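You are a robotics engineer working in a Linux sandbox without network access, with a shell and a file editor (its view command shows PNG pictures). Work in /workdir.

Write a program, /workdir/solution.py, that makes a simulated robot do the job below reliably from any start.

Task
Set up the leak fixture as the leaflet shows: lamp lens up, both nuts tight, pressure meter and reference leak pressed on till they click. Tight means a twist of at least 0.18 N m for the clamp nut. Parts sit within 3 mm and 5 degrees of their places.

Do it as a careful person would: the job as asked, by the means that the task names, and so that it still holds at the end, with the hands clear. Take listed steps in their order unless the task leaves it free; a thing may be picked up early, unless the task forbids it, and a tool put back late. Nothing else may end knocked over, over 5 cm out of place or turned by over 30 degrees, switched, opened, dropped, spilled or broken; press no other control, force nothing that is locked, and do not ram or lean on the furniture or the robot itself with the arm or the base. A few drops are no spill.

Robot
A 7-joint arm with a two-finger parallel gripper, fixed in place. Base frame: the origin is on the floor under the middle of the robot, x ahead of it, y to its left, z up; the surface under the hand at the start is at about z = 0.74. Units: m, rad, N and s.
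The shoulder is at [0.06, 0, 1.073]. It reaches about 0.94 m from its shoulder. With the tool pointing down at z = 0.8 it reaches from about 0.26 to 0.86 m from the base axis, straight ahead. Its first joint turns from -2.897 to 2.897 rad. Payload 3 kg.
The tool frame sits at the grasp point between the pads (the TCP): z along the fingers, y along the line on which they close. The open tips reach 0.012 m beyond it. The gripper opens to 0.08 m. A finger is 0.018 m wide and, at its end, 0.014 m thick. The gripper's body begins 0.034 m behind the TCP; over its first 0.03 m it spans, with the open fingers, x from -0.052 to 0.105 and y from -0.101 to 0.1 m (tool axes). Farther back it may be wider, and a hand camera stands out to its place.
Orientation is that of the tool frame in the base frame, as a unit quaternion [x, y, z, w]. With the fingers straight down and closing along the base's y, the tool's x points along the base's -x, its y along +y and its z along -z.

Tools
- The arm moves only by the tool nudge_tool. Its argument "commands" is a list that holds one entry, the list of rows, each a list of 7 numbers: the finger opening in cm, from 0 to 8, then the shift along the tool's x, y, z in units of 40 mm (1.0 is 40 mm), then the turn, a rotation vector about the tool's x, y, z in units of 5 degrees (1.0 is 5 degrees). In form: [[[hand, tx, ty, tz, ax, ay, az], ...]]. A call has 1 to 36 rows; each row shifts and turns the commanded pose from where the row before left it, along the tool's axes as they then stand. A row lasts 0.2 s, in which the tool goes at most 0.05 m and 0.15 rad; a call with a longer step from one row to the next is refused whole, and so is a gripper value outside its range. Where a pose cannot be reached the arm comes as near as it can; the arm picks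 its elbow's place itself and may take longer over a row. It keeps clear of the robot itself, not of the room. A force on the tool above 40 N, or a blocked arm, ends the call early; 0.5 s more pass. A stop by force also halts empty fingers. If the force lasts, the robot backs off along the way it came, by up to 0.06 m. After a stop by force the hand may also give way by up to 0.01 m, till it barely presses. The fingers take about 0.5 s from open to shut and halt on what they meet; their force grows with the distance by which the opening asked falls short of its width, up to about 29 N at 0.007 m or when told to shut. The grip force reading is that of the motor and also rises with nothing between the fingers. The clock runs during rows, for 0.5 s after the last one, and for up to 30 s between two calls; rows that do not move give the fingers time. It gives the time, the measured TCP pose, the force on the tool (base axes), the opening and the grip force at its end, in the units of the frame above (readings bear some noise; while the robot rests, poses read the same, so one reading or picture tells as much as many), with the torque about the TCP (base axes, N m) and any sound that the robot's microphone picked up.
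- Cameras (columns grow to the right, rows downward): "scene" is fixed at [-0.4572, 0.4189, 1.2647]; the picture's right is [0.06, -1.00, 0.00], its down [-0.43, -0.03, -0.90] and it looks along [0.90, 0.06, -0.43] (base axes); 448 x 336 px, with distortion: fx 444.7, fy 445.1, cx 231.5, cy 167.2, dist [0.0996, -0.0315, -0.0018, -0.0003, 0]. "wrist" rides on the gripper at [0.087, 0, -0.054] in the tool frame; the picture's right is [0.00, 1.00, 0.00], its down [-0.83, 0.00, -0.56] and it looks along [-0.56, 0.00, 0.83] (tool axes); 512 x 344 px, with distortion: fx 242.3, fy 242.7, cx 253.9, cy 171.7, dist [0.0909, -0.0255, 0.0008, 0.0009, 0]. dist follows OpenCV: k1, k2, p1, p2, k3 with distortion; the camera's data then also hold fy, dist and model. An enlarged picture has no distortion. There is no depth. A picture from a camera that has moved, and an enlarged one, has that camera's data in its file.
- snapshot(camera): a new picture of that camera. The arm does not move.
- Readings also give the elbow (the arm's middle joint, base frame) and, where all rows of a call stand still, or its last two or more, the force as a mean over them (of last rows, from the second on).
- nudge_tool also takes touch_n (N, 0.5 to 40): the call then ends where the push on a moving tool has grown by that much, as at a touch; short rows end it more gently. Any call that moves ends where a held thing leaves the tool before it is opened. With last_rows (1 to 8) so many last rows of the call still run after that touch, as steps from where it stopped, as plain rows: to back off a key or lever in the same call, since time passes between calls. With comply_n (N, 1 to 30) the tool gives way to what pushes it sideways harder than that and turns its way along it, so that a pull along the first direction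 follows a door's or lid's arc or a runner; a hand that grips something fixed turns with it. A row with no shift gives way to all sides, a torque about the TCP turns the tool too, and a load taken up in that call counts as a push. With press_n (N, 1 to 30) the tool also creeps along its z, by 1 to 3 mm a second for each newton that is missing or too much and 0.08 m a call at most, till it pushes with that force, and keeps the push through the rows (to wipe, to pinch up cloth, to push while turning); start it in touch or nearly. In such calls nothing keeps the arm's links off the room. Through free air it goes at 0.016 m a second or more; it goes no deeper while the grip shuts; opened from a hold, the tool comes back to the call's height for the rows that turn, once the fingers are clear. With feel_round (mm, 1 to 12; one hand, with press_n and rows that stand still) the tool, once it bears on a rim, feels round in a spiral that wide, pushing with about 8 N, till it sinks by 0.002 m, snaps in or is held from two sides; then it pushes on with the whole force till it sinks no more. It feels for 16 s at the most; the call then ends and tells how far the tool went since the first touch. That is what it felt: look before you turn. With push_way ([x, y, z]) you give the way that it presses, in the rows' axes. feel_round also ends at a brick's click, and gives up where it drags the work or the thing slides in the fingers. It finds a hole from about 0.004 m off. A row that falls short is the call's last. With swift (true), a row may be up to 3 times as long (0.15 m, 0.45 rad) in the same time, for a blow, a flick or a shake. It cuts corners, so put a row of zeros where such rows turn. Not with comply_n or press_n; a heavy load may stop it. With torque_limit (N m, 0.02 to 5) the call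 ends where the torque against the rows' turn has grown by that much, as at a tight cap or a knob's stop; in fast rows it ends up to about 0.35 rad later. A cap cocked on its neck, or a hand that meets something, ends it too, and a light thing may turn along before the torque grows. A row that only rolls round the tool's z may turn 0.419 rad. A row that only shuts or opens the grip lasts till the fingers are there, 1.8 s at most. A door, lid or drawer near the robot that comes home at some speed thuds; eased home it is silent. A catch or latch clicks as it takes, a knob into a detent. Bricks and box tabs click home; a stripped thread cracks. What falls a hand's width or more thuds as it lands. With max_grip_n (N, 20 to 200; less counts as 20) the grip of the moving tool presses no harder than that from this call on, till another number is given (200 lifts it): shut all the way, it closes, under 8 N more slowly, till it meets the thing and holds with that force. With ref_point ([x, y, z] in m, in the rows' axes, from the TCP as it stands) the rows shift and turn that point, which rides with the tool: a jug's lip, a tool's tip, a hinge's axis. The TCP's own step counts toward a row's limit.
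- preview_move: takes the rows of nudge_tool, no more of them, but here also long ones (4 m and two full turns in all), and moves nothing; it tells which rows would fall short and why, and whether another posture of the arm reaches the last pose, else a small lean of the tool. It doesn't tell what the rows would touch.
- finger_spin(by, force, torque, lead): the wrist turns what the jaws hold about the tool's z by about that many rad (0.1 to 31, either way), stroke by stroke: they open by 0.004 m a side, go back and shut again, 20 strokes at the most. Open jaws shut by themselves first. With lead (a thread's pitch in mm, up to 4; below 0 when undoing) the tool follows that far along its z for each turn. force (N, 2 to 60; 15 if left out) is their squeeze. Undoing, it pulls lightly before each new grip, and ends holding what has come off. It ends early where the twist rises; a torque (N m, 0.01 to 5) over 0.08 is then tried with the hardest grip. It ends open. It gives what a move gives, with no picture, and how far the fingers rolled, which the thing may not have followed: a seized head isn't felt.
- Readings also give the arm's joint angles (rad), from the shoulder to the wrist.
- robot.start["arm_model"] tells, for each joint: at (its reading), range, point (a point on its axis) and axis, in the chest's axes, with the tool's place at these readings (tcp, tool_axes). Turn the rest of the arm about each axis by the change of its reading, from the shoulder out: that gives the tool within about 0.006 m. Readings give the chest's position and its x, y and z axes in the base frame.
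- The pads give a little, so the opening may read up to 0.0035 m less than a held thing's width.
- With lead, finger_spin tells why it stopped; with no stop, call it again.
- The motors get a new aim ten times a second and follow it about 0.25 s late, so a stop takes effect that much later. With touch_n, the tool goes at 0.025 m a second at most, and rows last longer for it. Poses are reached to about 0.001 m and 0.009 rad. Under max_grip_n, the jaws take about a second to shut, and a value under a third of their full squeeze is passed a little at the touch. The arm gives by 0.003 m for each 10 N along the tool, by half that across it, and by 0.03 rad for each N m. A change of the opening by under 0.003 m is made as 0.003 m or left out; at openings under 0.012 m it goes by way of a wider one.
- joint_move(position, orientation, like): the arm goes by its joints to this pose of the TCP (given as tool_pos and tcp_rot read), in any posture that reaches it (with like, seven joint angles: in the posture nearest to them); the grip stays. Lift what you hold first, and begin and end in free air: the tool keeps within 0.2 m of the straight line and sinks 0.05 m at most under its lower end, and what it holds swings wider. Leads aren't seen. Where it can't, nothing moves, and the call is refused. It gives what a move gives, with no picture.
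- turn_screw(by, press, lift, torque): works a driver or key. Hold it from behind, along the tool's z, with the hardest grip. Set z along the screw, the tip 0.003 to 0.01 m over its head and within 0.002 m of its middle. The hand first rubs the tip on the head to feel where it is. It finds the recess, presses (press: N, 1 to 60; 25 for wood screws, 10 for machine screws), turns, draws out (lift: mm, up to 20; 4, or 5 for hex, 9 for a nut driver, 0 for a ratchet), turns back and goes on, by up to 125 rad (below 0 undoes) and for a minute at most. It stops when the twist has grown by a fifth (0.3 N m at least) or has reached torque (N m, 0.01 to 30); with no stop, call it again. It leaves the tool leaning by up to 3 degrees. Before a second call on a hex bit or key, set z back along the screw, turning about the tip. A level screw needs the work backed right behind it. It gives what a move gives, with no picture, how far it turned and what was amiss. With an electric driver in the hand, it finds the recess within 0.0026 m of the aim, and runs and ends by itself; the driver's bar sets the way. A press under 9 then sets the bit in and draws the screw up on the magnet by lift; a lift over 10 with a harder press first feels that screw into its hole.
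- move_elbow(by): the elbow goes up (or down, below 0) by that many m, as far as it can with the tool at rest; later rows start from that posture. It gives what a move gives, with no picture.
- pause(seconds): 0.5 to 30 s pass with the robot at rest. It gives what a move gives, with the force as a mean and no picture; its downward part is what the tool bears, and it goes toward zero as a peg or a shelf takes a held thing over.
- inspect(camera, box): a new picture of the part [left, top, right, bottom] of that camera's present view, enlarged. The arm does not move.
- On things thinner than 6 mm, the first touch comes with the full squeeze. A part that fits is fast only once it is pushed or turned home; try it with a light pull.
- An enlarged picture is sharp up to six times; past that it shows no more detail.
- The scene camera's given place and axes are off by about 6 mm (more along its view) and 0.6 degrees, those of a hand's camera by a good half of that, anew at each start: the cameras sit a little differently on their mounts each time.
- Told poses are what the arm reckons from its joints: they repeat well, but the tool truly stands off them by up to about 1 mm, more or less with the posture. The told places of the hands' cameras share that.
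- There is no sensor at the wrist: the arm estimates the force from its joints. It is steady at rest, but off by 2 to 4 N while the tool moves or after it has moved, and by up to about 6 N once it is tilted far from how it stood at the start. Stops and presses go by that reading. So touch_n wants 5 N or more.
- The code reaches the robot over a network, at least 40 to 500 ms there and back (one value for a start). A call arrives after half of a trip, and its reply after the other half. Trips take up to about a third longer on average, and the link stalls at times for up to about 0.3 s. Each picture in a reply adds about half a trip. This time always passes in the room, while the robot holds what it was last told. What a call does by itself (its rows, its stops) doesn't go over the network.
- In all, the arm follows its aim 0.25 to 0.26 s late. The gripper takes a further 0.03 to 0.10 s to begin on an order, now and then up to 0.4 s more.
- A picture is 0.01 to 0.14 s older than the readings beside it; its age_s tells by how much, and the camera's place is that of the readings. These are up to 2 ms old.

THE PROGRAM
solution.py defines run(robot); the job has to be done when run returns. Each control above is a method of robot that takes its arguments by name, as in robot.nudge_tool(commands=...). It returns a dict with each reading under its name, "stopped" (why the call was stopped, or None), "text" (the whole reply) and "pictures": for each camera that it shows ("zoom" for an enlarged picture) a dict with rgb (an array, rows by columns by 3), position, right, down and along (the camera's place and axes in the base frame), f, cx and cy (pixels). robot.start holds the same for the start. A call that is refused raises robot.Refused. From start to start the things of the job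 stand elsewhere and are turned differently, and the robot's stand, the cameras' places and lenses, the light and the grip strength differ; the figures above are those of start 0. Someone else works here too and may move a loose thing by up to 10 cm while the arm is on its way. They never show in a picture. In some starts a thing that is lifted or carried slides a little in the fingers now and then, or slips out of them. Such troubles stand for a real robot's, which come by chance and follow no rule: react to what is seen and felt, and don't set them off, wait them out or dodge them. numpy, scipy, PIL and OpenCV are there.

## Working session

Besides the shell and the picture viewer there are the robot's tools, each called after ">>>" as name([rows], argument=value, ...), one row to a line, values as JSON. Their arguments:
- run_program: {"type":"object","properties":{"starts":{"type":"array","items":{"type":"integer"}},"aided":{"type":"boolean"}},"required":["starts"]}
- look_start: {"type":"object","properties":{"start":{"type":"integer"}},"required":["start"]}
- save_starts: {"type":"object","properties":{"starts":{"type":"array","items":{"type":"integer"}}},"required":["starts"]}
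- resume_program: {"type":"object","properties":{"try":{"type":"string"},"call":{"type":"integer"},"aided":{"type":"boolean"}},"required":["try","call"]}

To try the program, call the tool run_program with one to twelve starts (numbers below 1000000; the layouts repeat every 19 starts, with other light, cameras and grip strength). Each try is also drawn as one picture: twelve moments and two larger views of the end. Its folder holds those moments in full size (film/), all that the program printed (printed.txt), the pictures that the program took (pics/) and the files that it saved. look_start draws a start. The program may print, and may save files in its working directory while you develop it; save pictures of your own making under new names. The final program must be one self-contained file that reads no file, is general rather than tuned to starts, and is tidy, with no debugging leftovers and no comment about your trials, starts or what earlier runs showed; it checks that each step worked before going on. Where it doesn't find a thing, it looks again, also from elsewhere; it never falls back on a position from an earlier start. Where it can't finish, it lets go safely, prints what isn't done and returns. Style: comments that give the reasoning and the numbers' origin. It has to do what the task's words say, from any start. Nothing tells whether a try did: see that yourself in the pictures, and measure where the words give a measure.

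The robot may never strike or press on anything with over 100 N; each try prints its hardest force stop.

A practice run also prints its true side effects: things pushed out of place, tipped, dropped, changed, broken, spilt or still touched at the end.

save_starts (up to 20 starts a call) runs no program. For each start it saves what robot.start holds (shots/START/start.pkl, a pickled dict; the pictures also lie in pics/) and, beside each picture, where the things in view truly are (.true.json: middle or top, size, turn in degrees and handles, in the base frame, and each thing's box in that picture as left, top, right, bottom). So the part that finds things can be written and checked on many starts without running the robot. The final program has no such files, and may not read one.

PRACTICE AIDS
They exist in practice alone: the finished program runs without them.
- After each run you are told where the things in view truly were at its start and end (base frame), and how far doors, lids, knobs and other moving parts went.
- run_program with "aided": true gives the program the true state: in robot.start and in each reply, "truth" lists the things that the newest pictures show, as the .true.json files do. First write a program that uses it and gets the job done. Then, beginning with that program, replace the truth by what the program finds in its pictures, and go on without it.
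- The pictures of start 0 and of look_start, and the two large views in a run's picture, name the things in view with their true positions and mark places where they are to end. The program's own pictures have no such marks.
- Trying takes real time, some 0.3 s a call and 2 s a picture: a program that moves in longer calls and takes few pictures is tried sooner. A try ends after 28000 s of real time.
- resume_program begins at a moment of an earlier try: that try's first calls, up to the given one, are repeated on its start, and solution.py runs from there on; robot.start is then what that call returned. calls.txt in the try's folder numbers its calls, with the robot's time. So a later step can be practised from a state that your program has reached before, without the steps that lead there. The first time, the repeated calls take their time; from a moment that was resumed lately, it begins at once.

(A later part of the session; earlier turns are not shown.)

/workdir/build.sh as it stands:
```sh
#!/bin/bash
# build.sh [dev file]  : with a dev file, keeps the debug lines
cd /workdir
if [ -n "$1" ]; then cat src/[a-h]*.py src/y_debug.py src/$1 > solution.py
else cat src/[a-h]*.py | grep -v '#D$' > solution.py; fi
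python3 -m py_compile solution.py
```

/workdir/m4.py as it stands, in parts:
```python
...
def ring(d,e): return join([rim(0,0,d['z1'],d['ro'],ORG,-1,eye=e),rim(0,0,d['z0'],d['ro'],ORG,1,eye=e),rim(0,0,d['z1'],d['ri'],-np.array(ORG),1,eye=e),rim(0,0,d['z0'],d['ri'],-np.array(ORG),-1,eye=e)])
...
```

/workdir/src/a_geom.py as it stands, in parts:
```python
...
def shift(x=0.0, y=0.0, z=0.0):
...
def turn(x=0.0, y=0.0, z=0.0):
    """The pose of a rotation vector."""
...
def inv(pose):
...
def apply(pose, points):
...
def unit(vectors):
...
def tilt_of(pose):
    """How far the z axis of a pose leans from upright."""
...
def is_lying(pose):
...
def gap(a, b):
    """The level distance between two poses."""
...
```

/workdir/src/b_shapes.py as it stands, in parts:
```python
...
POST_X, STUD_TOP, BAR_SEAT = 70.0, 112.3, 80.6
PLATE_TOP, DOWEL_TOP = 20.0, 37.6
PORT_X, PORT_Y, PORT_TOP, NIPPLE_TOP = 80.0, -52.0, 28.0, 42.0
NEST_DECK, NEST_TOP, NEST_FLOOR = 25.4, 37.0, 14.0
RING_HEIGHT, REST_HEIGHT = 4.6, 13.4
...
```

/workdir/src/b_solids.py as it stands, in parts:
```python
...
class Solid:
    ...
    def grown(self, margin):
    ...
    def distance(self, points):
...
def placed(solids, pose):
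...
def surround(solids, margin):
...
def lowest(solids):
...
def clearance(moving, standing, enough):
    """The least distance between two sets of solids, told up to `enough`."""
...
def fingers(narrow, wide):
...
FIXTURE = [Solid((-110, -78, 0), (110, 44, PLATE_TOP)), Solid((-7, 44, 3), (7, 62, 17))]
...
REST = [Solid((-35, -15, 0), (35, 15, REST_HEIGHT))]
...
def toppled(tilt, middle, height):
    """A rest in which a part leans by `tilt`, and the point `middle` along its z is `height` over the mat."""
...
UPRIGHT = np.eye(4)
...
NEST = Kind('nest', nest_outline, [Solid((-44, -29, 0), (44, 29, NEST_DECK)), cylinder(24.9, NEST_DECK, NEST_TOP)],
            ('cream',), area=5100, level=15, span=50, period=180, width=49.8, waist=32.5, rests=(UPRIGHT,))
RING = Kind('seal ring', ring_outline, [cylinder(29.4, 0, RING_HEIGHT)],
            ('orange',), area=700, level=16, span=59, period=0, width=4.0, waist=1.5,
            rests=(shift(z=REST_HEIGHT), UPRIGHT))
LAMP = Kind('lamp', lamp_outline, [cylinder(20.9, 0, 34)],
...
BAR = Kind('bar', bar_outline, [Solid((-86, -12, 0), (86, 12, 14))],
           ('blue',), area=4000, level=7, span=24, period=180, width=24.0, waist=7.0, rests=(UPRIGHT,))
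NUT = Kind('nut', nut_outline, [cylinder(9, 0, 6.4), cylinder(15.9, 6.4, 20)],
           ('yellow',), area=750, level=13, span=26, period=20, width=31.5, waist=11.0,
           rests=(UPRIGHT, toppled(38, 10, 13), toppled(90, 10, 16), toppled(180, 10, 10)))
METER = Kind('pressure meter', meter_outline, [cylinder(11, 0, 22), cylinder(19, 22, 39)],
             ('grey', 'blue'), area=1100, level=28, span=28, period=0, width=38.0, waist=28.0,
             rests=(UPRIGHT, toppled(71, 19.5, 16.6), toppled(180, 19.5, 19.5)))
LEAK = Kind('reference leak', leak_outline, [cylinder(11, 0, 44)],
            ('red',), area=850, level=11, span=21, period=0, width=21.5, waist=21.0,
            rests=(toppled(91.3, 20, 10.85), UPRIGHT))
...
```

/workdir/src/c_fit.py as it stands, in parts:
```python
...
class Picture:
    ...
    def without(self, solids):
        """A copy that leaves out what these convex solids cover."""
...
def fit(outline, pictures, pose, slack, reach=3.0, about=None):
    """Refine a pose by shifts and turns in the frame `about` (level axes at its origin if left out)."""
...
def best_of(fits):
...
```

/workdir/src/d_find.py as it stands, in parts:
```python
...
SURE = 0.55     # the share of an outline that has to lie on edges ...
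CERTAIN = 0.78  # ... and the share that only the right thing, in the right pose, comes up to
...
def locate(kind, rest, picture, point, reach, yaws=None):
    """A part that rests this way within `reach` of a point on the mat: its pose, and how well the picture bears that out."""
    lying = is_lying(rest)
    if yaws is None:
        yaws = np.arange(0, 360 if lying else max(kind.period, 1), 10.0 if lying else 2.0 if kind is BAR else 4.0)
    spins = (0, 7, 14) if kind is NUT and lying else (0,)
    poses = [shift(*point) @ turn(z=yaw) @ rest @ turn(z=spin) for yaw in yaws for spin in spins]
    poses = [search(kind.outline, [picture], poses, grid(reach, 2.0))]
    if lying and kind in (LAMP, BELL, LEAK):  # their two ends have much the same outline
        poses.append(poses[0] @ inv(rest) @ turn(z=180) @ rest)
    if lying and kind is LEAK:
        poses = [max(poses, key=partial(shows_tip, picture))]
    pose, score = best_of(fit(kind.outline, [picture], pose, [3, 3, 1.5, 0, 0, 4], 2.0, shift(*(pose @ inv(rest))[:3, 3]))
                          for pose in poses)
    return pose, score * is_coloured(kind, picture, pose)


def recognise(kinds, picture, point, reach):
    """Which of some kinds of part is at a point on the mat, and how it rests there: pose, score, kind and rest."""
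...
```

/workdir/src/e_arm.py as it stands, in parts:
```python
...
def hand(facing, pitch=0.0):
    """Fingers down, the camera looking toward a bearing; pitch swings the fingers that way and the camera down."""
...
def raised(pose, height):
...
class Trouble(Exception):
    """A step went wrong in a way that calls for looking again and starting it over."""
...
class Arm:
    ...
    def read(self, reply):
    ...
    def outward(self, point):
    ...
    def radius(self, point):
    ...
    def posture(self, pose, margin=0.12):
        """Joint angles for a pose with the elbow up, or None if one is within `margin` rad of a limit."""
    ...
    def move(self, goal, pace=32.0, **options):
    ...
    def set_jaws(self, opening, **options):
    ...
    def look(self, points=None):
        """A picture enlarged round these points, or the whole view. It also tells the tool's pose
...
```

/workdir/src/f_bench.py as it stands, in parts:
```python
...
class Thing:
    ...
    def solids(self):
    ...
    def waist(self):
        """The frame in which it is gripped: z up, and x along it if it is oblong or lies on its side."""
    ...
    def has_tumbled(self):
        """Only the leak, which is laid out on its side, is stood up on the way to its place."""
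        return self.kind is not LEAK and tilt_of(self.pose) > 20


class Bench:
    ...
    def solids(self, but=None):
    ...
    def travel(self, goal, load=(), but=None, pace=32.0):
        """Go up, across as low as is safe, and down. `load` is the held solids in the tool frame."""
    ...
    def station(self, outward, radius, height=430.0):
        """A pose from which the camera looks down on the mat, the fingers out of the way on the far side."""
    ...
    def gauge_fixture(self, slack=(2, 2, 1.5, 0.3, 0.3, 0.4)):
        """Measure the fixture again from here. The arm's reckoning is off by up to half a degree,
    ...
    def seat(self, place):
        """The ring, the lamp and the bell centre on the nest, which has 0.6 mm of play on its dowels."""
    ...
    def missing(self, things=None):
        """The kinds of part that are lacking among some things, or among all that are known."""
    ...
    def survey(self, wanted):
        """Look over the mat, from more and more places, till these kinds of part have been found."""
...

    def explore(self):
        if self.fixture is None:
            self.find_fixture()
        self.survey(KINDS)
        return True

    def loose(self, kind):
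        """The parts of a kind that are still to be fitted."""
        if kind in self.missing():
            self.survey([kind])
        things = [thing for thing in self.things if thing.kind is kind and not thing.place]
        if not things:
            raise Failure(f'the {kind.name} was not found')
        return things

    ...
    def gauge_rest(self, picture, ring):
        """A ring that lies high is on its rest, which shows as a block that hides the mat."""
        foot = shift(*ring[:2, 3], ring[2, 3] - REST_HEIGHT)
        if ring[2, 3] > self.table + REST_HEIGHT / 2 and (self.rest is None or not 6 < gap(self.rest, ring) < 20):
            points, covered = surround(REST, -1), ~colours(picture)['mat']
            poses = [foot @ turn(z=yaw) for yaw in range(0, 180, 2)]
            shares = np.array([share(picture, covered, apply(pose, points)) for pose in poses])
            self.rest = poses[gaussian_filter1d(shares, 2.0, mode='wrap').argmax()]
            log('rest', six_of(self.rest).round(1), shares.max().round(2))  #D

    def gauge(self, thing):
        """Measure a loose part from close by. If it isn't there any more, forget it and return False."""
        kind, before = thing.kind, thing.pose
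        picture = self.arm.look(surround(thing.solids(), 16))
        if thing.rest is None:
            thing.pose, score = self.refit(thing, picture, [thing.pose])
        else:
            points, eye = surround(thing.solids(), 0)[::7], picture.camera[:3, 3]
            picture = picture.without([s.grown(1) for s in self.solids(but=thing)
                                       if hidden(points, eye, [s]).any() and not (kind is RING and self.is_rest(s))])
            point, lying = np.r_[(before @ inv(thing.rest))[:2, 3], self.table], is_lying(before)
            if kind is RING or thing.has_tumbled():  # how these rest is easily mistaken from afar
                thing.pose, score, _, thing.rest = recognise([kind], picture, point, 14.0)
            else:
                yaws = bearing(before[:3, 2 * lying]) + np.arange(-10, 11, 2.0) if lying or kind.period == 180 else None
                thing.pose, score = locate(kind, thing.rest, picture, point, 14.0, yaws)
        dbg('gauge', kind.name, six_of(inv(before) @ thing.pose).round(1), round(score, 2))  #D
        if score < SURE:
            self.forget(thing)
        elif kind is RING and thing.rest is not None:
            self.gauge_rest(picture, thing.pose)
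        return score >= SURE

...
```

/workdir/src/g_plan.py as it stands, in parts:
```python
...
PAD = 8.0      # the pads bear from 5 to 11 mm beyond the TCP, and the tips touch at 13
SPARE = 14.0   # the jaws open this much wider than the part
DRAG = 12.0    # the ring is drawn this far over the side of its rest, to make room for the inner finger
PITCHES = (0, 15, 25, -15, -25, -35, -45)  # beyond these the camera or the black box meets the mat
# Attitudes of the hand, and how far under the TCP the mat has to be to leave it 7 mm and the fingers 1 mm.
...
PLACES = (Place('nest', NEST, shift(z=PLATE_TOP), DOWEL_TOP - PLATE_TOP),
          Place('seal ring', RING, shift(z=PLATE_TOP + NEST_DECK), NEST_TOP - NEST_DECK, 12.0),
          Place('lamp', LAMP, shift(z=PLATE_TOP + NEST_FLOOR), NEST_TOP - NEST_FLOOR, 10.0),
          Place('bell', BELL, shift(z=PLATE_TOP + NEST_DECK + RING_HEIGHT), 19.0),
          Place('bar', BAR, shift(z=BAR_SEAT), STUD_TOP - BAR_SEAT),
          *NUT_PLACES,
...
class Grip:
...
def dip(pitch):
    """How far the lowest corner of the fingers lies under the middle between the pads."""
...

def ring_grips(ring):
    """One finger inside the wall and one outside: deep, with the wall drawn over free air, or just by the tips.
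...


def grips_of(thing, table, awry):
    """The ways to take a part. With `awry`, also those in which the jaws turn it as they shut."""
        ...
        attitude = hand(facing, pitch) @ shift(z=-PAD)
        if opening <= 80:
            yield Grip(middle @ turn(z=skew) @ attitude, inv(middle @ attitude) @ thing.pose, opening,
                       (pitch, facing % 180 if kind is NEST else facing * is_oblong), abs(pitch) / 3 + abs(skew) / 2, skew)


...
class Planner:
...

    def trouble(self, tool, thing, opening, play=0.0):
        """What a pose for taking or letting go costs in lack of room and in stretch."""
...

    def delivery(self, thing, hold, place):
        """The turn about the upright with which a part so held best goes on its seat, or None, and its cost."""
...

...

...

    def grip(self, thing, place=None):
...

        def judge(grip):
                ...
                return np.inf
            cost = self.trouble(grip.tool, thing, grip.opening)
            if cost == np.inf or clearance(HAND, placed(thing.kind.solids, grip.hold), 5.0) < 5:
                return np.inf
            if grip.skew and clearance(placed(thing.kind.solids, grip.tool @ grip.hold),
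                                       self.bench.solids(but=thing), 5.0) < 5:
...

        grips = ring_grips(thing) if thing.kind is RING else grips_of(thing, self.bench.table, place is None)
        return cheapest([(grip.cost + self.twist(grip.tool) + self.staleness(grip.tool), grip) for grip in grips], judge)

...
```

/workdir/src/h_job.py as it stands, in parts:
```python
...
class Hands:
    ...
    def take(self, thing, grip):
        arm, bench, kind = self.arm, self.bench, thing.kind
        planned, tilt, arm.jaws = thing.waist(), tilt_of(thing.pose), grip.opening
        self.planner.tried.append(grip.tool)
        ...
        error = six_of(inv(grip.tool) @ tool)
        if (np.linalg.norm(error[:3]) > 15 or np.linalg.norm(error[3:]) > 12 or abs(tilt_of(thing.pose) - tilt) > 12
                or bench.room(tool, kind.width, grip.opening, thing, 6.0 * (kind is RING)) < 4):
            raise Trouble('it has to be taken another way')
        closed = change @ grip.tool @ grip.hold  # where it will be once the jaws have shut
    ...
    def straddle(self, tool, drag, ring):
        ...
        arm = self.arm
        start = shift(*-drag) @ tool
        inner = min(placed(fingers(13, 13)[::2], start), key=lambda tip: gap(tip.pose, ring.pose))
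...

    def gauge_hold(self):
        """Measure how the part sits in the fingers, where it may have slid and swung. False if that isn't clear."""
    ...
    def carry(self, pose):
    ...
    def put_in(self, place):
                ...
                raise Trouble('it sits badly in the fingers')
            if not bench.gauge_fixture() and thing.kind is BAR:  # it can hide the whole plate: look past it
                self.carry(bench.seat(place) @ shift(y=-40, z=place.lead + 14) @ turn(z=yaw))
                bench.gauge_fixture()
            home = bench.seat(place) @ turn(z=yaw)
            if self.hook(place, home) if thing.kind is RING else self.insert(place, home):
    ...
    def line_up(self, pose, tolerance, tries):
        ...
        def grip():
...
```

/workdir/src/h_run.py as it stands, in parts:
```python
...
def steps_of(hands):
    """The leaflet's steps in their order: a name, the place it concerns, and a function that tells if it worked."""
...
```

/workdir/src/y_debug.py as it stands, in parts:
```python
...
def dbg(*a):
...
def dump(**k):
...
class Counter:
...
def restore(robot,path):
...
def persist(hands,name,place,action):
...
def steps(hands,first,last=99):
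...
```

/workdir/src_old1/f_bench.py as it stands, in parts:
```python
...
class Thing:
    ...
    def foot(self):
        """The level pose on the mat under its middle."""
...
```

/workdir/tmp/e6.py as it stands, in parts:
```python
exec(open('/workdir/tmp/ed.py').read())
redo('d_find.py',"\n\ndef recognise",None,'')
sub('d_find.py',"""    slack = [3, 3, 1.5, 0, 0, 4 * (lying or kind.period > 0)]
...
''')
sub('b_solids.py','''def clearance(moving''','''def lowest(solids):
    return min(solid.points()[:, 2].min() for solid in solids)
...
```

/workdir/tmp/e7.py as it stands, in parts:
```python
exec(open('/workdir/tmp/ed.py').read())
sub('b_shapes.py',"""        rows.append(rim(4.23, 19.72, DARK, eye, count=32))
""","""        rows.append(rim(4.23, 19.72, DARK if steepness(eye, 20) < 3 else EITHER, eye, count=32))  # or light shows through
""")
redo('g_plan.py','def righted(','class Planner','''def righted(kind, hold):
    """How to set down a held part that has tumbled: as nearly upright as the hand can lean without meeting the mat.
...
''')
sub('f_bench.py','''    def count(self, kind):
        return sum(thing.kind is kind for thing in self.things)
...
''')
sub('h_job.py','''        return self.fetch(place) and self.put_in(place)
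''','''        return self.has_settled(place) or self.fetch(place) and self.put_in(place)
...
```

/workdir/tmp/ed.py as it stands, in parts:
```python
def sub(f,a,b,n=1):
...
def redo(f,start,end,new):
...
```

View /workdir/tmp/a.png

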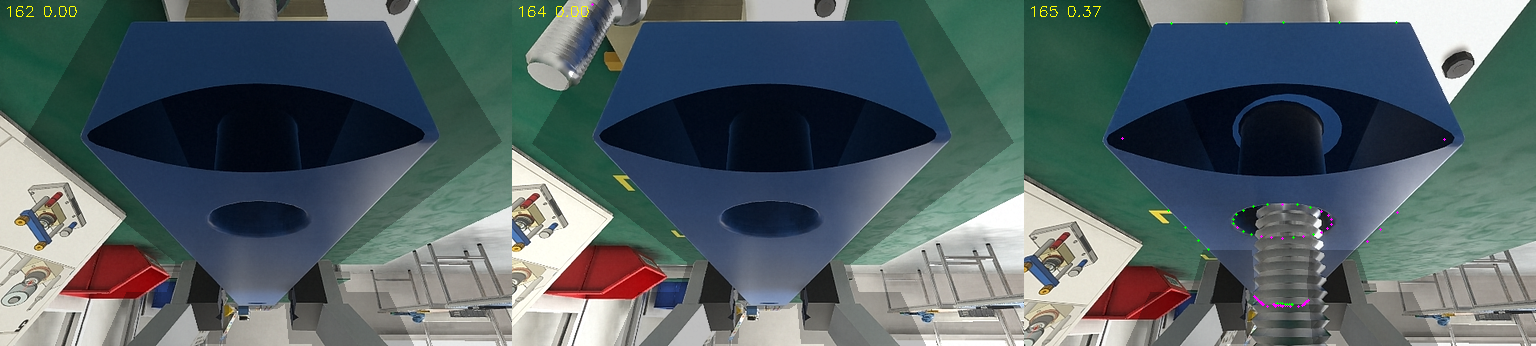

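```bash
cd /workdir && cp -r src src_old4 && python3 - <<'EOF'
exec(open('tmp/ed.py').read())
sub('h_job.py','''            if not bench.gauge_fixture() and thing.kind is BAR:  # it can hide the whole plate: look past it
                self.carry(bench.seat(place) @ shift(y=-40, z=place.lead + 14) @ turn(z=yaw))
                bench.gauge_fixture()
''','''            bench.gauge_fixture()
''')
sub('b_shapes.py','25.4, 37.0, 14.0','25.4, 37.0, 14.6')
sub('g_plan.py',"shift(z=PLATE_TOP + NEST_DECK + RING_HEIGHT), 19.0)","shift(z=BAR_SEAT - 30), 18.5)")
sub('b_solids.py',"rests=(shift(z=REST_HEIGHT), UPRIGHT))","rests=(shift(z=REST_HEIGHT), UPRIGHT, toppled(21, 0, 10.5), toppled(33, 0, 16)))")
sub('f_bench.py','''        """Only the leak, which is laid out on its side, is stood up on the way to its place."""
        return self.kind is not LEAK and tilt_of(self.pose) > 20''','''        """The leak, which is laid out on its side, and a leaning ring are righted on the way to their places."""
        return self.kind not in (LEAK, RING) and tilt_of(self.pose) > 20''')
redo('d_find.py','''    pose, score = best_of(fit(kind.outline''','''    return pose, score * is_col''','''    slack = [3, 3, 5, 8, 8, 0] if lying and kind is RING else [3, 3, 1.5, 0, 0, 4]  # a ring may lean on anything
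    pose, score = best_of(fit(kind.outline, [picture], pose, slack, 2.0 + (slack[3] > 0), shift(*(pose @ inv(rest))[:3, 3]))
                          for pose in poses)
''')
redo('g_plan.py','def ring_grips(ring):','def grips_of(','''def ring_grips(ring, rest):
    """One finger inside the wall and one outside: deep, with the wall over free air, or just by the tips.

    To make room for the inner finger, the ring is drawn over the side of its rest, but not so far that it
    tips off. Over free air the outer finger may also go lower than the inner one, which gives more reach.
    """
    is_on_rest = rest is not None and gap(rest, ring.pose) < 20 and tilt_of(ring.pose) < 5
    for facing, side, pitch in itertools.product(range(0, 360, 15), (1, -1), PITCHES[:5]):
        wall = shift(*27.0 * side * hand(facing)[:3, 1])
        ways = [(RING.waist, 0, 0, 0), (dip(pitch) + 0.6, 0, 0, 30)]
        ways += [(RING.waist, roll, drag, roll * 2 / 3) for roll in (0, 12) for drag in (6, 12) if is_on_rest]
        for height, roll, drag, cost in ways:
            square = ring.pose @ wall @ shift(z=height) @ hand(facing, pitch)  # the pads turn the wall square to them
            aside = drag * unit((square - ring.pose)[:3, 3] * [1, 1, 0])
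            if not drag or abs(apply(inv(rest), ring.pose[:3, 3] + aside)[1]) < REST[0].half[1]:
                yield Grip(shift(*aside) @ square @ turn(x=side * roll) @ shift(z=-PAD),
                           shift(z=PAD) @ inv(square) @ ring.pose, 13.0, (side, pitch, height),
                           cost + abs(pitch) / 3, drag=aside)


''')
sub('g_plan.py',"DRAG = 12.0    # the ring is drawn this far over the side of its rest, to make room for the inner finger\n","")
sub('g_plan.py',"ring_grips(thing) if","ring_grips(thing, self.bench.rest) if")
redo('g_plan.py','    def trouble(self, tool, thing','    def delivery(','''    def stretch(self, tool):
        """With the elbow at 1 rad the arm has 25 mm of reach left, at 0.75 rad only 7 mm."""
        joints = self.arm.posture(tool)
        return np.inf if joints is None else 30 * max(0.0, 1.0 - joints[3]) + 100 * max(0.0, 0.75 - joints[3])

    def trouble(self, tool, thing, opening, play=0.0):
        """What a pose for taking or letting go costs in lack of room and in stretch."""
        room = self.bench.room(tool, thing.kind.width, opening, thing, play)
        return 15 - room + self.stretch(tool) if room > 5.5 else np.inf

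''')
sub('g_plan.py','''            cost = self.trouble(grip.tool, thing, grip.opening)
            if cost == np.inf''','''            cost = self.trouble(grip.tool, thing, grip.opening)
            if cost < np.inf and np.any(grip.drag):
                cost += self.stretch(shift(*-grip.drag) @ grip.tool)
            if cost == np.inf''')
sub('g_plan.py','''        if opening <= 80:
            yield Grip(middle @ turn(z=skew) @ attitude, inv(middle @ attitude) @ thing.pose, opening,
                       (pitch, facing % 180 if kind is NEST else facing * is_oblong), abs(pitch) / 3 + abs(skew) / 2, skew)''','''        cost = abs(pitch) / 3 + abs(skew) / 2 + 20 * (kind is BAR and pitch > 15)  # then the bar blinds the camera
        if opening <= 80:
            yield Grip(middle @ turn(z=skew) @ attitude, inv(middle @ attitude) @ thing.pose, opening,
                       (pitch, facing % 180 if kind is NEST else facing * is_oblong), cost, skew)''')
sub('h_job.py',"planned, tilt, arm.jaws = thing.waist(), tilt_of(thing.pose), grip.opening","planned, before, arm.jaws = thing.waist(), thing.pose, grip.opening")
sub('h_job.py','''        if (np.linalg.norm(error[:3]) > 15 or np.linalg.norm(error[3:]) > 12 or abs(tilt_of(thing.pose) - tilt) > 12
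                or bench.room''','''        if (np.linalg.norm(error[:3]) > 15 or np.linalg.norm(error[3:]) > 12
                or tilt_of(inv(change @ before) @ thing.pose) > 6
                or bench.room''')
redo('h_job.py','''        start = shift(*-drag) @ tool''','''    def gauge_hold''','''        start, normal = shift(*-drag) @ tool, ring.pose[:3, 2]
        tips = placed(fingers(13, 13)[::2], inv(ring.pose) @ start)
        above = max(0.0, 1.5 - lowest([min(tips, key=lambda tip: gap(tip.pose, UPRIGHT))]))  # by the inner one
        arm.move(shift(*(above + 8) * normal) @ start, 12.0)
        arm.line_up(shift(*(above + 8) * normal) @ start, [1.5, 1.5, 1.0], 2)
        arm.move(shift(*-8 * normal) @ arm.aim, 2.0, touch_n=6)
        arm.move(shift(*drag) @ arm.aim, 4.0)
        arm.move(shift(*-above * normal) @ arm.aim, 1.5, touch_n=6)

''')
sub('f_bench.py','''        if ring[2, 3] > self.table + REST_HEIGHT / 2 and (self.rest is None or not 6 < gap(self.rest, ring) < 20):
''','''        is_high = abs(foot[2, 3] - self.table) < 4 and tilt_of(ring) < 5
        if is_high and (self.rest is None or not 6 < gap(self.rest, ring) < 20):
''')
# parts on the plate
sub('f_bench.py','''            self.survey([kind])
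        things =''','''            self.survey([kind])
        if kind in self.missing():
            self.search_plate(kind)
        things =''')
sub('f_bench.py','''    def explore(self):''','''    def search_plate(self, kind):
        """A part that has fallen on the base plate doesn't stand out by its colour: try its outline all over it."""
        arm, middle = self.arm, apply(self.fixture, [0, -17, PLATE_TOP])
        for aside in (0, 10, -10):
            self.travel(self.station(arm.outward(middle) + aside, arm.radius(middle) - 90, 300))
            picture = arm.look(surround(placed(FIXTURE[:1], self.fixture), 30))
            picture = picture.without([solid.grown(1) for solid in self.solids()[2:]])
            pose, score, _, rest = recognise([kind], picture, middle, 126.0)
            if score > (SURE + CERTAIN) / 2:
                return self.things.append(Thing(kind, pose, rest))

    def level(self, point):
        """The point on the mat, or on the base plate, that lies under another."""
        plate = placed(FIXTURE, self.fixture)[0]
        return np.r_[point[:2], self.table + PLATE_TOP * (plate.distance(np.r_[point[:2], self.table + 10][None]) < 0)]

    def explore(self):''')
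sub('f_bench.py',"point, lying = np.r_[(before @ inv(thing.rest))[:2, 3], self.table], is_lying(before)","point, lying = self.level((before @ inv(thing.rest))[:3, 3]), is_lying(before)")
EOF
cat > src/z_t.py <<'EOF'


def run(robot):
    hands=restore(robot,'052_start69/cp_2.pkl');arm,bench=hands.arm,hands.bench
    arm.read(robot.start);arm.aim=arm.pose
    try: steps(hands,2,4)
    finally: dump()
EOF
./build.sh z_t.py; cat tmp/plans.py
```

```text
exec(open('/workdir/off.py').read())
import time
from multiprocessing import Pool
def one(st):
    b=true_bench(st);P=Planner(b);o=[]
    for place in PLACES:
        ts=[t for t in b.things if t.kind is place.kind and not t.place]
        if not ts: o.append(place.name+' ?');continue
        g,c,t=min(((*P.grip(t,place),t) for t in ts),key=lambda p:p[1]);tag=''
        if g is None: g,c=P.grip(t);tag='ASIDE '
        if g is None:
            try:
                tool,way=P.draw(t);o.append(f'{t.kind.name} r{b.arm.radius(t.middle()):.0f} DRAG tilt {tilt_of(tool):.0f} q4 {b.arm.posture(tool)[3]:.2f} way {way.round()}')
            except Failure as f: o.append(str(f))
        else:
            q=b.arm.posture(g.tool)[3]
            if tag or q<0.95: o.append(f'{tag}{t.kind.name} r{b.arm.radius(t.middle()):.0f} {g.family} sk{g.skew} c{c:.0f} q4 {q:.2f}')
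        t.pose=b.fixture@place.seat;t.place=place;t.rest=None
    return f'{st} '+' | '.join(o)
with Pool(8) as p:
    for l in p.map(one,range(19)): print(l)
```

>>> resume_program(try="052_start69", call=72)

```text
start 69: the program ran to its end; ended at 169 s after 54 calls; force stops 0; side effects: none; picture: runs/053_start69/film.png
truly, at the start (base frame, m): nylon nest middle [0.237, 0.509, 0.758], turned -103.0 degrees; seal ring middle [0.303, 0.826, 0.755], turned 138.0 degrees; deck lamp middle [0.416, 0.324, 0.757], turned 111.0 degrees; test bell middle [0.332, 0.619, 0.755], turned 64.0 degrees; clamp bar middle [0.672, 0.335, 0.747], turned 130.0 degrees; pressure meter middle [0.754, 0.398, 0.759], turned 131.0 degrees; reference leak middle [0.699, 0.512, 0.751], turned -12.0 degrees; clamp nut middle [0.627, 0.282, 0.75], turned 141.0 degrees; clamp nut middle [0.688, 0.436, 0.75], turned 68.0 degrees
truly, at the end (base frame, m): nylon nest middle [0.506, 0.505, 0.778], turned -45.0 degrees; seal ring middle [0.506, 0.504, 0.788], turned 169.0 degrees; deck lamp middle [0.506, 0.505, 0.792], turned 154.0 degrees; test bell middle [0.332, 0.619, 0.755], turned 64.0 degrees; clamp bar middle [0.672, 0.335, 0.747], turned 130.0 degrees; pressure meter middle [0.754, 0.398, 0.759], turned 131.0 degrees; reference leak middle [0.699, 0.512, 0.751], turned -12.0 degrees; clamp nut middle [0.627, 0.282, 0.75], turned 141.0 degrees; clamp nut middle [0.688, 0.436, 0.75], turned 68.0 degrees; leaflet middle [0.696, 0.775, 0.873], turned -51.0 degrees; seal rest middle [0.302, 0.827, 0.746], turned 47.0 degrees
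fit the seal ring: it has to be taken another way
```

```bash
cd /workdir && cat runs/053_start69/dbg.txt | cut -c1-110; grep recognise runs/053_start69/log.txt | head -3; time python3 tmp/plans.py | cut -c1-260
```

```text
  98.2 plan seal ring True (-1, 15, 1.5) 0.0 36 r 859
 105.1 gauge seal ring [  0.1   0.6  -0.7   0.5  -0.4 -10.8] 0.94
 105.1 TROUBLE it has to be taken another way
 108.4 plan seal ring True (1, 15, np.float64(7.759000537368028)) 0.0 46 r 849
 115.4 gauge seal ring [-0.5  0.4  0.4  0.2  0.   0.1] 0.95
 125.3 closed 3.6 18.4 [ 1.  -0.6 -1.3]
 128.3 elbow [ 1.096  1.22   0.272  1.035  0.438  0.527 -0.618]
 134.6 fixture [ 0.01  0.25  0.29  0.05 -0.04 -0.1 ] 0.87
 140.7 hook 4.5 [ 0.8  0.4 11.   2.8  0.3  0.3]
 144.3 PLACED seal ring [ 0.3 -0.1  0.6 -0.   0.3 -0. ] 0.98
 144.3 plan lamp True (0, 0) 0 3 r 480
 149.0 gauge lamp [ 1.1  0.8 -0.7  0.   0.   0. ] 1.0
 154.2 closed 41.1 44.7 [1.5 0.8 2.5]
 159.3 fixture [ 0.4  -0.27 -0.08 -0.15  0.03  0.24] 0.96
 165.5 in [-0.3 -0.3  2.  -0.   0.1 -0.3] [ 0.8 -1.3  8.8]
 169.1 PLACED lamp [-0.5 -0.1 -0.   0.1 -0.1 -0. ] 1.0
 105.1 recognise [('seal ring', 33, 0.91)] [315. 788. 740.]
 105.1 recognise [('seal ring', 21, 0.94), ('seal ring', 33, 0.91)] [312. 811. 740.]
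 115.4 recognise [('seal ring', 21, 0.95), ('seal ring', 33, 0.92)] [309. 812. 740.]
0 ASIDE reference leak r633 (0, 0) sk0 c5 q4 1.85
1 ASIDE bar r667 (15, 0) sk15 c21 q4 1.88 | nut r888 (-45, 0) sk0 c35 q4 0.74 | ASIDE reference leak r762 (0, 0) sk0 c0 q4 1.13
2 nest r831 (15, 160) sk0 c16 q4 0.93 | ASIDE reference leak r794 (15, 0) sk0 c7 q4 1.24
3 lamp r780 (0, 0) sk0 c4 q4 0.95 | nut r791 (0, 0) sk0 c11 q4 0.78
4 bell r788 (0, 0) sk0 c11 q4 0.83 | bar r815 (15, 180) sk0 c30 q4 0.76
5 nest r803 (15, 20) sk0 c17 q4 0.93 | bell r789 (0, 0) sk0 c12 q4 0.81 | ASIDE bar r831 (-35, 0) sk-30 c35 q4 0.81
6 bell r828 (15, 0) sk0 c17 q4 0.88 | reference leak r767 (25, 180) sk0 c25 q4 0.85
7 ASIDE nest r864 (25, 90) sk0 c13 q4 0.83 | pressure meter r746 (-15, 0) sk0 c22 q4 0.78
8 bar r785 (0, 0) sk0 c15 q4 0.86 | ASIDE reference leak r782 (0, 0) sk0 c3 q4 0.93
9 lamp r790 (0, 0) sk0 c7 q4 0.82
10 nest r786 (0, 40) sk0 c5 q4 0.90
11 bell r841 (15, 0) sk0 c23 q4 0.72 | ASIDE reference leak r726 (0, 0) sk0 c2 q4 1.38
12 seal ring r861 (1, -15, 1.5) sk0.0 c42 q4 0.82 | ASIDE reference leak r820 (15, 0) sk0 c19 q4 0.78
13 ASIDE bar r862 (-35, 180) sk30 c33 q4 0.94
14 bell r783 (0, 0) sk0 c9 q4 0.89 | ASIDE reference leak r818 (15, 180) sk0 c7 q4 0.99
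15 lamp r788 (0, 0) sk0 c7 q4 0.85 | ASIDE reference leak r836 (25, 0) sk-15 c19 q4 0.91
16 bell r823 (15, 0) sk0 c17 q4 0.87 | bar r847 DRAG tilt 155 q4 1.01 way [-34. -94.  -0.] | ASIDE reference leak r726 (0, 0) sk0 c2 q4 1.38
17 ASIDE reference leak r814 (15, 0) sk-15 c32 q4 0.70
18 bar r873 DRAG tilt 150 q4 0.80 way [-79. -12.  -0.]
real	2m38.337s
user	4m44.163s
sys	0m0.797s
```

```bash
cd /workdir && cat > src/z_drop3.py <<'EOF'


SPIN=False
def run(robot):
    r=Counter(robot);hands=Hands(Bench(Arm(r)));bench,arm,P=hands.bench,hands.arm,hands.planner
    seed=int(abs(robot.start['pictures']['wrist']['f'])*1000);rng=np.random.default_rng(seed)
    chosen=set(rng.choice([1,2,3,5,7,8],3,replace=False).tolist())
    real=Hands.put_in
    def put_in(self,place):
        k=PLACES.index(place)
        if k not in chosen: return real(self,place)
        chosen.discard(k);self.visited=place
        yaw=P.delivery(self.thing,self.hold,place)[0]
        goal=raised(bench.seat(place)@turn(z=yaw),place.lead+14)
        back=unit((self.thing.pose-goal)[:3,3]*[1,1,0])*rng.uniform(10,90)
        goal=shift(*back)@goal
        while bench.room(goal@inv(self.hold),self.thing.kind.width,self.thing.kind.width+12,self.thing)<12 or clearance(placed(self.thing.kind.solids,goal),bench.solids(but=self.thing),12)<12: goal=raised(goal,10)
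        self.carry(goal);dbg('DROP',place.name,apply(inv(bench.fixture),goal[:3,3]).round())
        arm.set_jaws(self.thing.kind.width+12);robot.pause(seconds=2);r.n+=1
        arm.move(raised(arm.aim,100),16.)
        p=arm.look();FITS.append(dict(p=dict(p.__dict__,rgb=p.rgb.astype(np.uint8)),outline=None,name='drop',pose=None,score=0,clock=arm.reply['clock']))
        self.hold=inv(arm.pose)@goal
        arm.opening=0;raise Trouble('dropped for practice')
    Hands.put_in=put_in
    try:
        for s in steps_of(hands):
            try: persist(hands,*s)
            except Failure as f:
                print('FAILURE',s[0],f);dbg('FAILURE',s[0],f)
                bench.travel(bench.station(arm.outward(bench.fixture[:3,3]),arm.radius(bench.fixture[:3,3])-90,300))
                p=arm.look();FITS.append(dict(p=dict(p.__dict__,rgb=p.rgb.astype(np.uint8)),outline=None,name='fail',pose=None,score=0,clock=arm.reply['clock']))
                if s[1].kind not in (NUT,METER,LEAK): break
    finally: dump()
EOF
./build.sh z_drop3.py
```

```text
(no output)
```

>>> run_program(starts=[2,3,6,8,9,10,12,14])

```text
start 2: the program ran to its end; ended at 559 s after 325 calls; force stops 0; side effects: none; picture: runs/054_start2/film.png
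truly, at the start (base frame, m): nylon nest middle [0.439, 0.74, 0.758], turned -106.0 degrees; seal ring middle [0.22, 0.755, 0.755], turned 120.0 degrees; deck lamp middle [0.575, 0.58, 0.757], turned -23.0 degrees; test bell middle [0.256, 0.633, 0.755], turned 107.0 degrees; clamp bar middle [0.755, 0.149, 0.747], turned -99.0 degrees; pressure meter middle [0.429, 0.411, 0.759], turned -124.0 degrees; reference leak middle [0.674, 0.501, 0.751], turned 40.0 degrees; clamp nut middle [0.584, 0.362, 0.75], turned 74.0 degrees; clamp nut middle [0.567, 0.293, 0.75], turned 139.0 degrees
truly, at the end (base frame, m): nylon nest middle [0.506, 0.506, 0.778], turned -45.0 degrees; seal ring middle [0.507, 0.505, 0.788], turned -178.0 degrees; deck lamp middle [0.507, 0.505, 0.792], turned 53.0 degrees; test bell middle [0.506, 0.506, 0.806], turned 118.0 degrees; clamp bar middle [0.506, 0.506, 0.829], turned -45.0 degrees; pressure meter middle [0.412, 0.525, 0.788], turned -1.0 degrees; reference leak middle [0.525, 0.412, 0.79], turned -152.0 degrees; clamp nut middle [0.555, 0.456, 0.853], turned 143.0 degrees; clamp nut middle [0.456, 0.555, 0.853], turned 166.0 degrees; leaflet middle [0.716, 0.737, 0.873], turned -41.0 degrees
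fit the nest: it sits badly in the fingers
fit the lamp: dropped for practice
fit the pressure meter: dropped for practice
fit the reference leak: dropped for practice

start 3: the program ran to its end; ended at 818 s after 418 calls; force stops 0; side effects: none; picture: runs/054_start3/film.png
truly, at the start (base frame, m): nylon nest middle [0.435, 0.562, 0.758], turned 105.0 degrees; seal ring middle [0.341, 0.476, 0.755], turned 159.0 degrees; deck lamp middle [0.638, 0.524, 0.757], turned 95.0 degrees; test bell middle [0.342, 0.7, 0.755], turned -1.0 degrees; clamp bar middle [0.448, 0.191, 0.747], turned -113.0 degrees; pressure meter middle [0.708, 0.251, 0.759], turned -64.0 degrees; reference leak middle [0.776, 0.021, 0.751], turned 136.0 degrees; clamp nut middle [0.695, 0.471, 0.75], turned -168.0 degrees; clamp nut middle [0.779, 0.228, 0.75], turned 172.0 degrees; seal rest middle [0.341, 0.476, 0.746], turned 69.0 degrees
truly, at the end (base frame, m): nylon nest middle [0.612, 0.4, 0.778], turned 135.0 degrees; seal ring middle [0.612, 0.401, 0.788], turned 92.0 degrees; deck lamp middle [0.611, 0.4, 0.792], turned 140.0 degrees; test bell middle [0.612, 0.4, 0.806], turned -63.0 degrees; clamp bar middle [0.612, 0.4, 0.829], turned 135.0 degrees; pressure meter middle [0.518, 0.419, 0.788], turned -74.0 degrees; reference leak middle [0.631, 0.306, 0.79], turned 165.0 degrees; clamp nut middle [0.661, 0.35, 0.853], turned 23.0 degrees; seal rest middle [0.341, 0.476, 0.746], turned 69.0 degrees; leaflet middle [0.811, 0.655, 0.873], turned -45.0 degrees
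fit the lamp: dropped for practice
fit the lamp: it sits badly in the fingers
fit the lamp: it slipped out of the fingers
fit the lamp: it has to be taken another way
fit the pressure meter: dropped for practice
fit the pressure meter: it slipped out of the fingers
fit the pressure meter: it slipped out of the fingers
fit the reference leak: dropped for practice

start 6: the program ran to its end; ended at 875 s after 545 calls; force stops 0; side effects: none; picture: runs/054_start6/film.png
truly, at the start (base frame, m): nylon nest middle [0.303, 0.601, 0.758], turned -30.0 degrees; seal ring middle [0.228, 0.778, 0.755], turned 128.0 degrees; deck lamp middle [0.447, 0.702, 0.757], turned 107.0 degrees; test bell middle [0.571, 0.652, 0.755], turned -127.0 degrees; clamp bar middle [0.745, 0.277, 0.747], turned -71.0 degrees; pressure meter middle [0.436, 0.342, 0.759], turned 19.0 degrees; reference leak middle [0.644, 0.497, 0.751], turned -43.0 degrees; clamp nut middle [0.697, 0.517, 0.75], turned 170.0 degrees; clamp nut middle [0.606, 0.319, 0.75], turned 100.0 degrees
truly, at the end (base frame, m): nylon nest middle [0.506, 0.505, 0.778], turned -45.0 degrees; seal ring middle [0.506, 0.505, 0.788], turned -176.0 degrees; deck lamp middle [0.506, 0.504, 0.792], turned 124.0 degrees; test bell middle [0.506, 0.504, 0.806], turned 167.0 degrees; clamp bar middle [0.506, 0.505, 0.829], turned -45.0 degrees; pressure meter middle [0.449, 0.367, 0.759], turned 16.0 degrees; reference leak middle [0.525, 0.412, 0.79], turned -178.0 degrees; clamp nut middle [0.555, 0.456, 0.853], turned 172.0 degrees; clamp nut middle [0.456, 0.555, 0.853], turned 127.0 degrees; leaflet middle [0.668, 0.801, 0.873], turned -40.0 degrees
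fit the lamp: it is not between the fingers
fit the lamp: it is not where it was
fit the lamp: dropped for practice
fit the lamp: it sits badly in the fingers
fit the lamp: it has to be taken another way
fit the bell: it is not where it was
fit the bell: it sits badly in the fingers
fit the bell: it sits badly in the fingers
fit the bell: it slipped out of the fingers
fit the pressure meter: dropped for practice
fit the pressure meter: it slipped out of the fingers
FAILURE fit the pressure meter the pressure meter was not found
fit the reference leak: dropped for practice
fit the reference leak: it sits badly in the fingers

start 8: the program ran to its end; ended at 284 s after 142 calls; force stops 0; side effects: none; picture: runs/054_start8/film.png
truly, at the start (base frame, m): nylon nest middle [0.282, 0.563, 0.758], turned 15.0 degrees; seal ring middle [0.344, 0.679, 0.755], turned 113.0 degrees; deck lamp middle [0.475, 0.64, 0.757], turned -58.0 degrees; test bell middle [0.617, 0.535, 0.755], turned 78.0 degrees; clamp bar middle [0.763, 0.35, 0.747], turned 94.0 degrees; pressure meter middle [0.553, 0.248, 0.759], turned 168.0 degrees; reference leak middle [0.829, 0.13, 0.751], turned 34.0 degrees; clamp nut middle [0.496, 0.343, 0.75], turned -162.0 degrees; clamp nut middle [0.683, 0.453, 0.75], turned -174.0 degrees; seal rest middle [0.344, 0.679, 0.746], turned 23.0 degrees
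truly, at the end (base frame, m): nylon nest middle [0.541, 0.471, 0.778], turned -45.0 degrees; seal ring middle [0.542, 0.471, 0.788], turned 175.0 degrees; deck lamp middle [0.722, 0.556, 0.761], turned -20.0 degrees; test bell middle [0.677, 0.514, 0.755], turned 89.0 degrees; clamp bar middle [0.763, 0.35, 0.747], turned 94.0 degrees; pressure meter middle [0.553, 0.248, 0.759], turned 168.0 degrees; reference leak middle [0.829, 0.13, 0.751], turned 34.0 degrees; clamp nut middle [0.496, 0.343, 0.75], turned -162.0 degrees; clamp nut middle [0.683, 0.453, 0.75], turned -174.0 degrees; leaflet middle [0.782, 0.665, 0.873], turned -48.0 degrees; seal rest middle [0.344, 0.679, 0.746], turned 23.0 degrees
fit the nest: it slipped out of the fingers
fit the lamp: dropped for practice
FAILURE fit the lamp the lamp was not found

start 9: the program ran to its end; ended at 186 s after 140 calls; force stops 0; side effects: none; picture: runs/054_start9/film.png
truly, at the start (base frame, m): nylon nest middle [0.2, 0.648, 0.758], turned -83.0 degrees; seal ring middle [0.18, 0.784, 0.755], turned 167.0 degrees; deck lamp middle [0.321, 0.746, 0.757], turned 149.0 degrees; test bell middle [0.533, 0.671, 0.755], turned -103.0 degrees; clamp bar middle [0.679, 0.237, 0.747], turned -116.0 degrees; pressure meter middle [0.518, 0.33, 0.759], turned 40.0 degrees; reference leak middle [0.618, 0.383, 0.751], turned 59.0 degrees; clamp nut middle [0.457, 0.299, 0.75], turned 175.0 degrees; clamp nut middle [0.36, 0.398, 0.75], turned -97.0 degrees
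truly, at the end (base frame, m): nylon nest middle [0.435, 0.576, 0.778], turned -44.0 degrees; seal ring middle [0.435, 0.577, 0.788], turned 72.0 degrees; deck lamp middle [0.521, 0.766, 0.761], turned 58.0 degrees; test bell middle [0.589, 0.683, 0.755], turned -85.0 degrees; clamp bar middle [0.679, 0.237, 0.747], turned -116.0 degrees; pressure meter middle [0.518, 0.33, 0.759], turned 40.0 degrees; reference leak middle [0.618, 0.383, 0.751], turned 59.0 degrees; clamp nut middle [0.457, 0.299, 0.75], turned 175.0 degrees; clamp nut middle [0.36, 0.398, 0.75], turned -97.0 degrees; leaflet middle [0.703, 0.745, 0.873], turned -46.0 degrees; seal rest middle [0.181, 0.783, 0.746], turned 76.0 degrees
fit the seal ring: it slipped out of the fingers
fit the lamp: dropped for practice
fit the lamp: the arm was stopped on its way
FAILURE fit the lamp the lamp is out of reach

start 10: the program ran to its end; ended at 444 s after 335 calls; force stops 0; side effects: none; picture: runs/054_start10/film.png
truly, at the start (base frame, m): nylon nest middle [0.62, 0.551, 0.758], turned -22.0 degrees; seal ring middle [0.421, 0.666, 0.755], turned 101.0 degrees; deck lamp middle [0.249, 0.578, 0.757], turned -25.0 degrees; test bell middle [0.391, 0.446, 0.755], turned 143.0 degrees; clamp bar middle [0.873, 0.092, 0.747], turned 11.0 degrees; pressure meter middle [0.552, 0.163, 0.759], turned 22.0 degrees; reference leak middle [0.727, 0.19, 0.751], turned 142.0 degrees; clamp nut middle [0.777, 0.363, 0.75], turned -99.0 degrees; clamp nut middle [0.705, 0.125, 0.75], turned -139.0 degrees
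truly, at the end (base frame, m): nylon nest middle [0.612, 0.4, 0.778], turned -45.0 degrees; seal ring middle [0.611, 0.4, 0.788], turned 175.0 degrees; deck lamp middle [0.611, 0.399, 0.792], turned 13.0 degrees; test bell middle [0.612, 0.399, 0.806], turned 107.0 degrees; clamp bar middle [0.611, 0.4, 0.829], turned -45.0 degrees; pressure meter middle [0.518, 0.419, 0.788], turned -23.0 degrees; reference leak middle [0.631, 0.306, 0.79], turned 159.0 degrees; clamp nut middle [0.661, 0.35, 0.853], turned -98.0 degrees; clamp nut middle [0.562, 0.449, 0.853], turned -105.0 degrees; leaflet middle [0.875, 0.561, 0.873], turned -39.0 degrees; seal rest middle [0.421, 0.666, 0.746], turned 11.0 degrees
fit the lamp: dropped for practice
fit the pressure meter: dropped for practice
fit the reference leak: dropped for practice

start 12: the program ran to its end; ended at 757 s after 400 calls; force stops 0; side effects: none; picture: runs/054_start12/film.png
truly, at the start (base frame, m): nylon nest middle [0.237, 0.509, 0.758], turned -103.0 degrees; seal ring middle [0.303, 0.826, 0.755], turned 138.0 degrees; deck lamp middle [0.416, 0.324, 0.757], turned 111.0 degrees; test bell middle [0.332, 0.619, 0.755], turned 64.0 degrees; clamp bar middle [0.672, 0.335, 0.747], turned 130.0 degrees; pressure meter middle [0.754, 0.398, 0.759], turned 131.0 degrees; reference leak middle [0.699, 0.512, 0.751], turned -12.0 degrees; clamp nut middle [0.627, 0.282, 0.75], turned 141.0 degrees; clamp nut middle [0.688, 0.436, 0.75], turned 68.0 degrees
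truly, at the end (base frame, m): nylon nest middle [0.506, 0.505, 0.778], turned -45.0 degrees; seal ring middle [0.507, 0.506, 0.788], turned -175.0 degrees; deck lamp middle [0.507, 0.505, 0.792], turned -162.0 degrees; test bell middle [0.507, 0.505, 0.806], turned 76.0 degrees; clamp bar middle [0.507, 0.506, 0.829], turned -45.0 degrees; pressure meter middle [0.412, 0.525, 0.788], turned -171.0 degrees; reference leak middle [0.525, 0.412, 0.79], turned -151.0 degrees; clamp nut middle [0.456, 0.555, 0.853], turned 167.0 degrees; clamp nut middle [0.555, 0.456, 0.853], turned 94.0 degrees; leaflet middle [0.696, 0.775, 0.873], turned -51.0 degrees
fit the seal ring: the fingers did not shut on it
fit the seal ring: the fingers did not shut on it
fit the seal ring: it has to be taken another way
fit the lamp: dropped for practice
fit the pressure meter: dropped for practice
fit the reference leak: dropped for practice

start 14: the program ran to its end; ended at 499 s after 338 calls; force stops 0; side effects: none; picture: runs/054_start14/film.png
truly, at the start (base frame, m): nylon nest middle [0.406, 0.564, 0.758], turned 24.0 degrees; seal ring middle [0.304, 0.676, 0.755], turned 131.0 degrees; deck lamp middle [0.639, 0.516, 0.757], turned -40.0 degrees; test bell middle [0.49, 0.655, 0.755], turned 75.0 degrees; clamp bar middle [0.517, 0.267, 0.747], turned 124.0 degrees; pressure meter middle [0.416, 0.374, 0.759], turned -22.0 degrees; reference leak middle [0.734, 0.467, 0.751], turned -125.0 degrees; clamp nut middle [0.781, 0.421, 0.75], turned 122.0 degrees; clamp nut middle [0.643, 0.278, 0.75], turned -139.0 degrees
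truly, at the end (base frame, m): nylon nest middle [0.577, 0.435, 0.778], turned -45.0 degrees; seal ring middle [0.577, 0.436, 0.788], turned 89.0 degrees; deck lamp middle [0.576, 0.435, 0.792], turned -50.0 degrees; test bell middle [0.577, 0.434, 0.806], turned 22.0 degrees; clamp bar middle [0.576, 0.436, 0.829], turned -45.0 degrees; pressure meter middle [0.483, 0.455, 0.788], turned -120.0 degrees; reference leak middle [0.596, 0.342, 0.79], turned -98.0 degrees; clamp nut middle [0.626, 0.385, 0.853], turned 96.0 degrees; clamp nut middle [0.527, 0.484, 0.853], turned -63.0 degrees; leaflet middle [0.782, 0.687, 0.873], turned -49.0 degrees
fit the lamp: dropped for practice
fit the pressure meter: dropped for practice
fit the reference leak: the arm was stopped on its way
```

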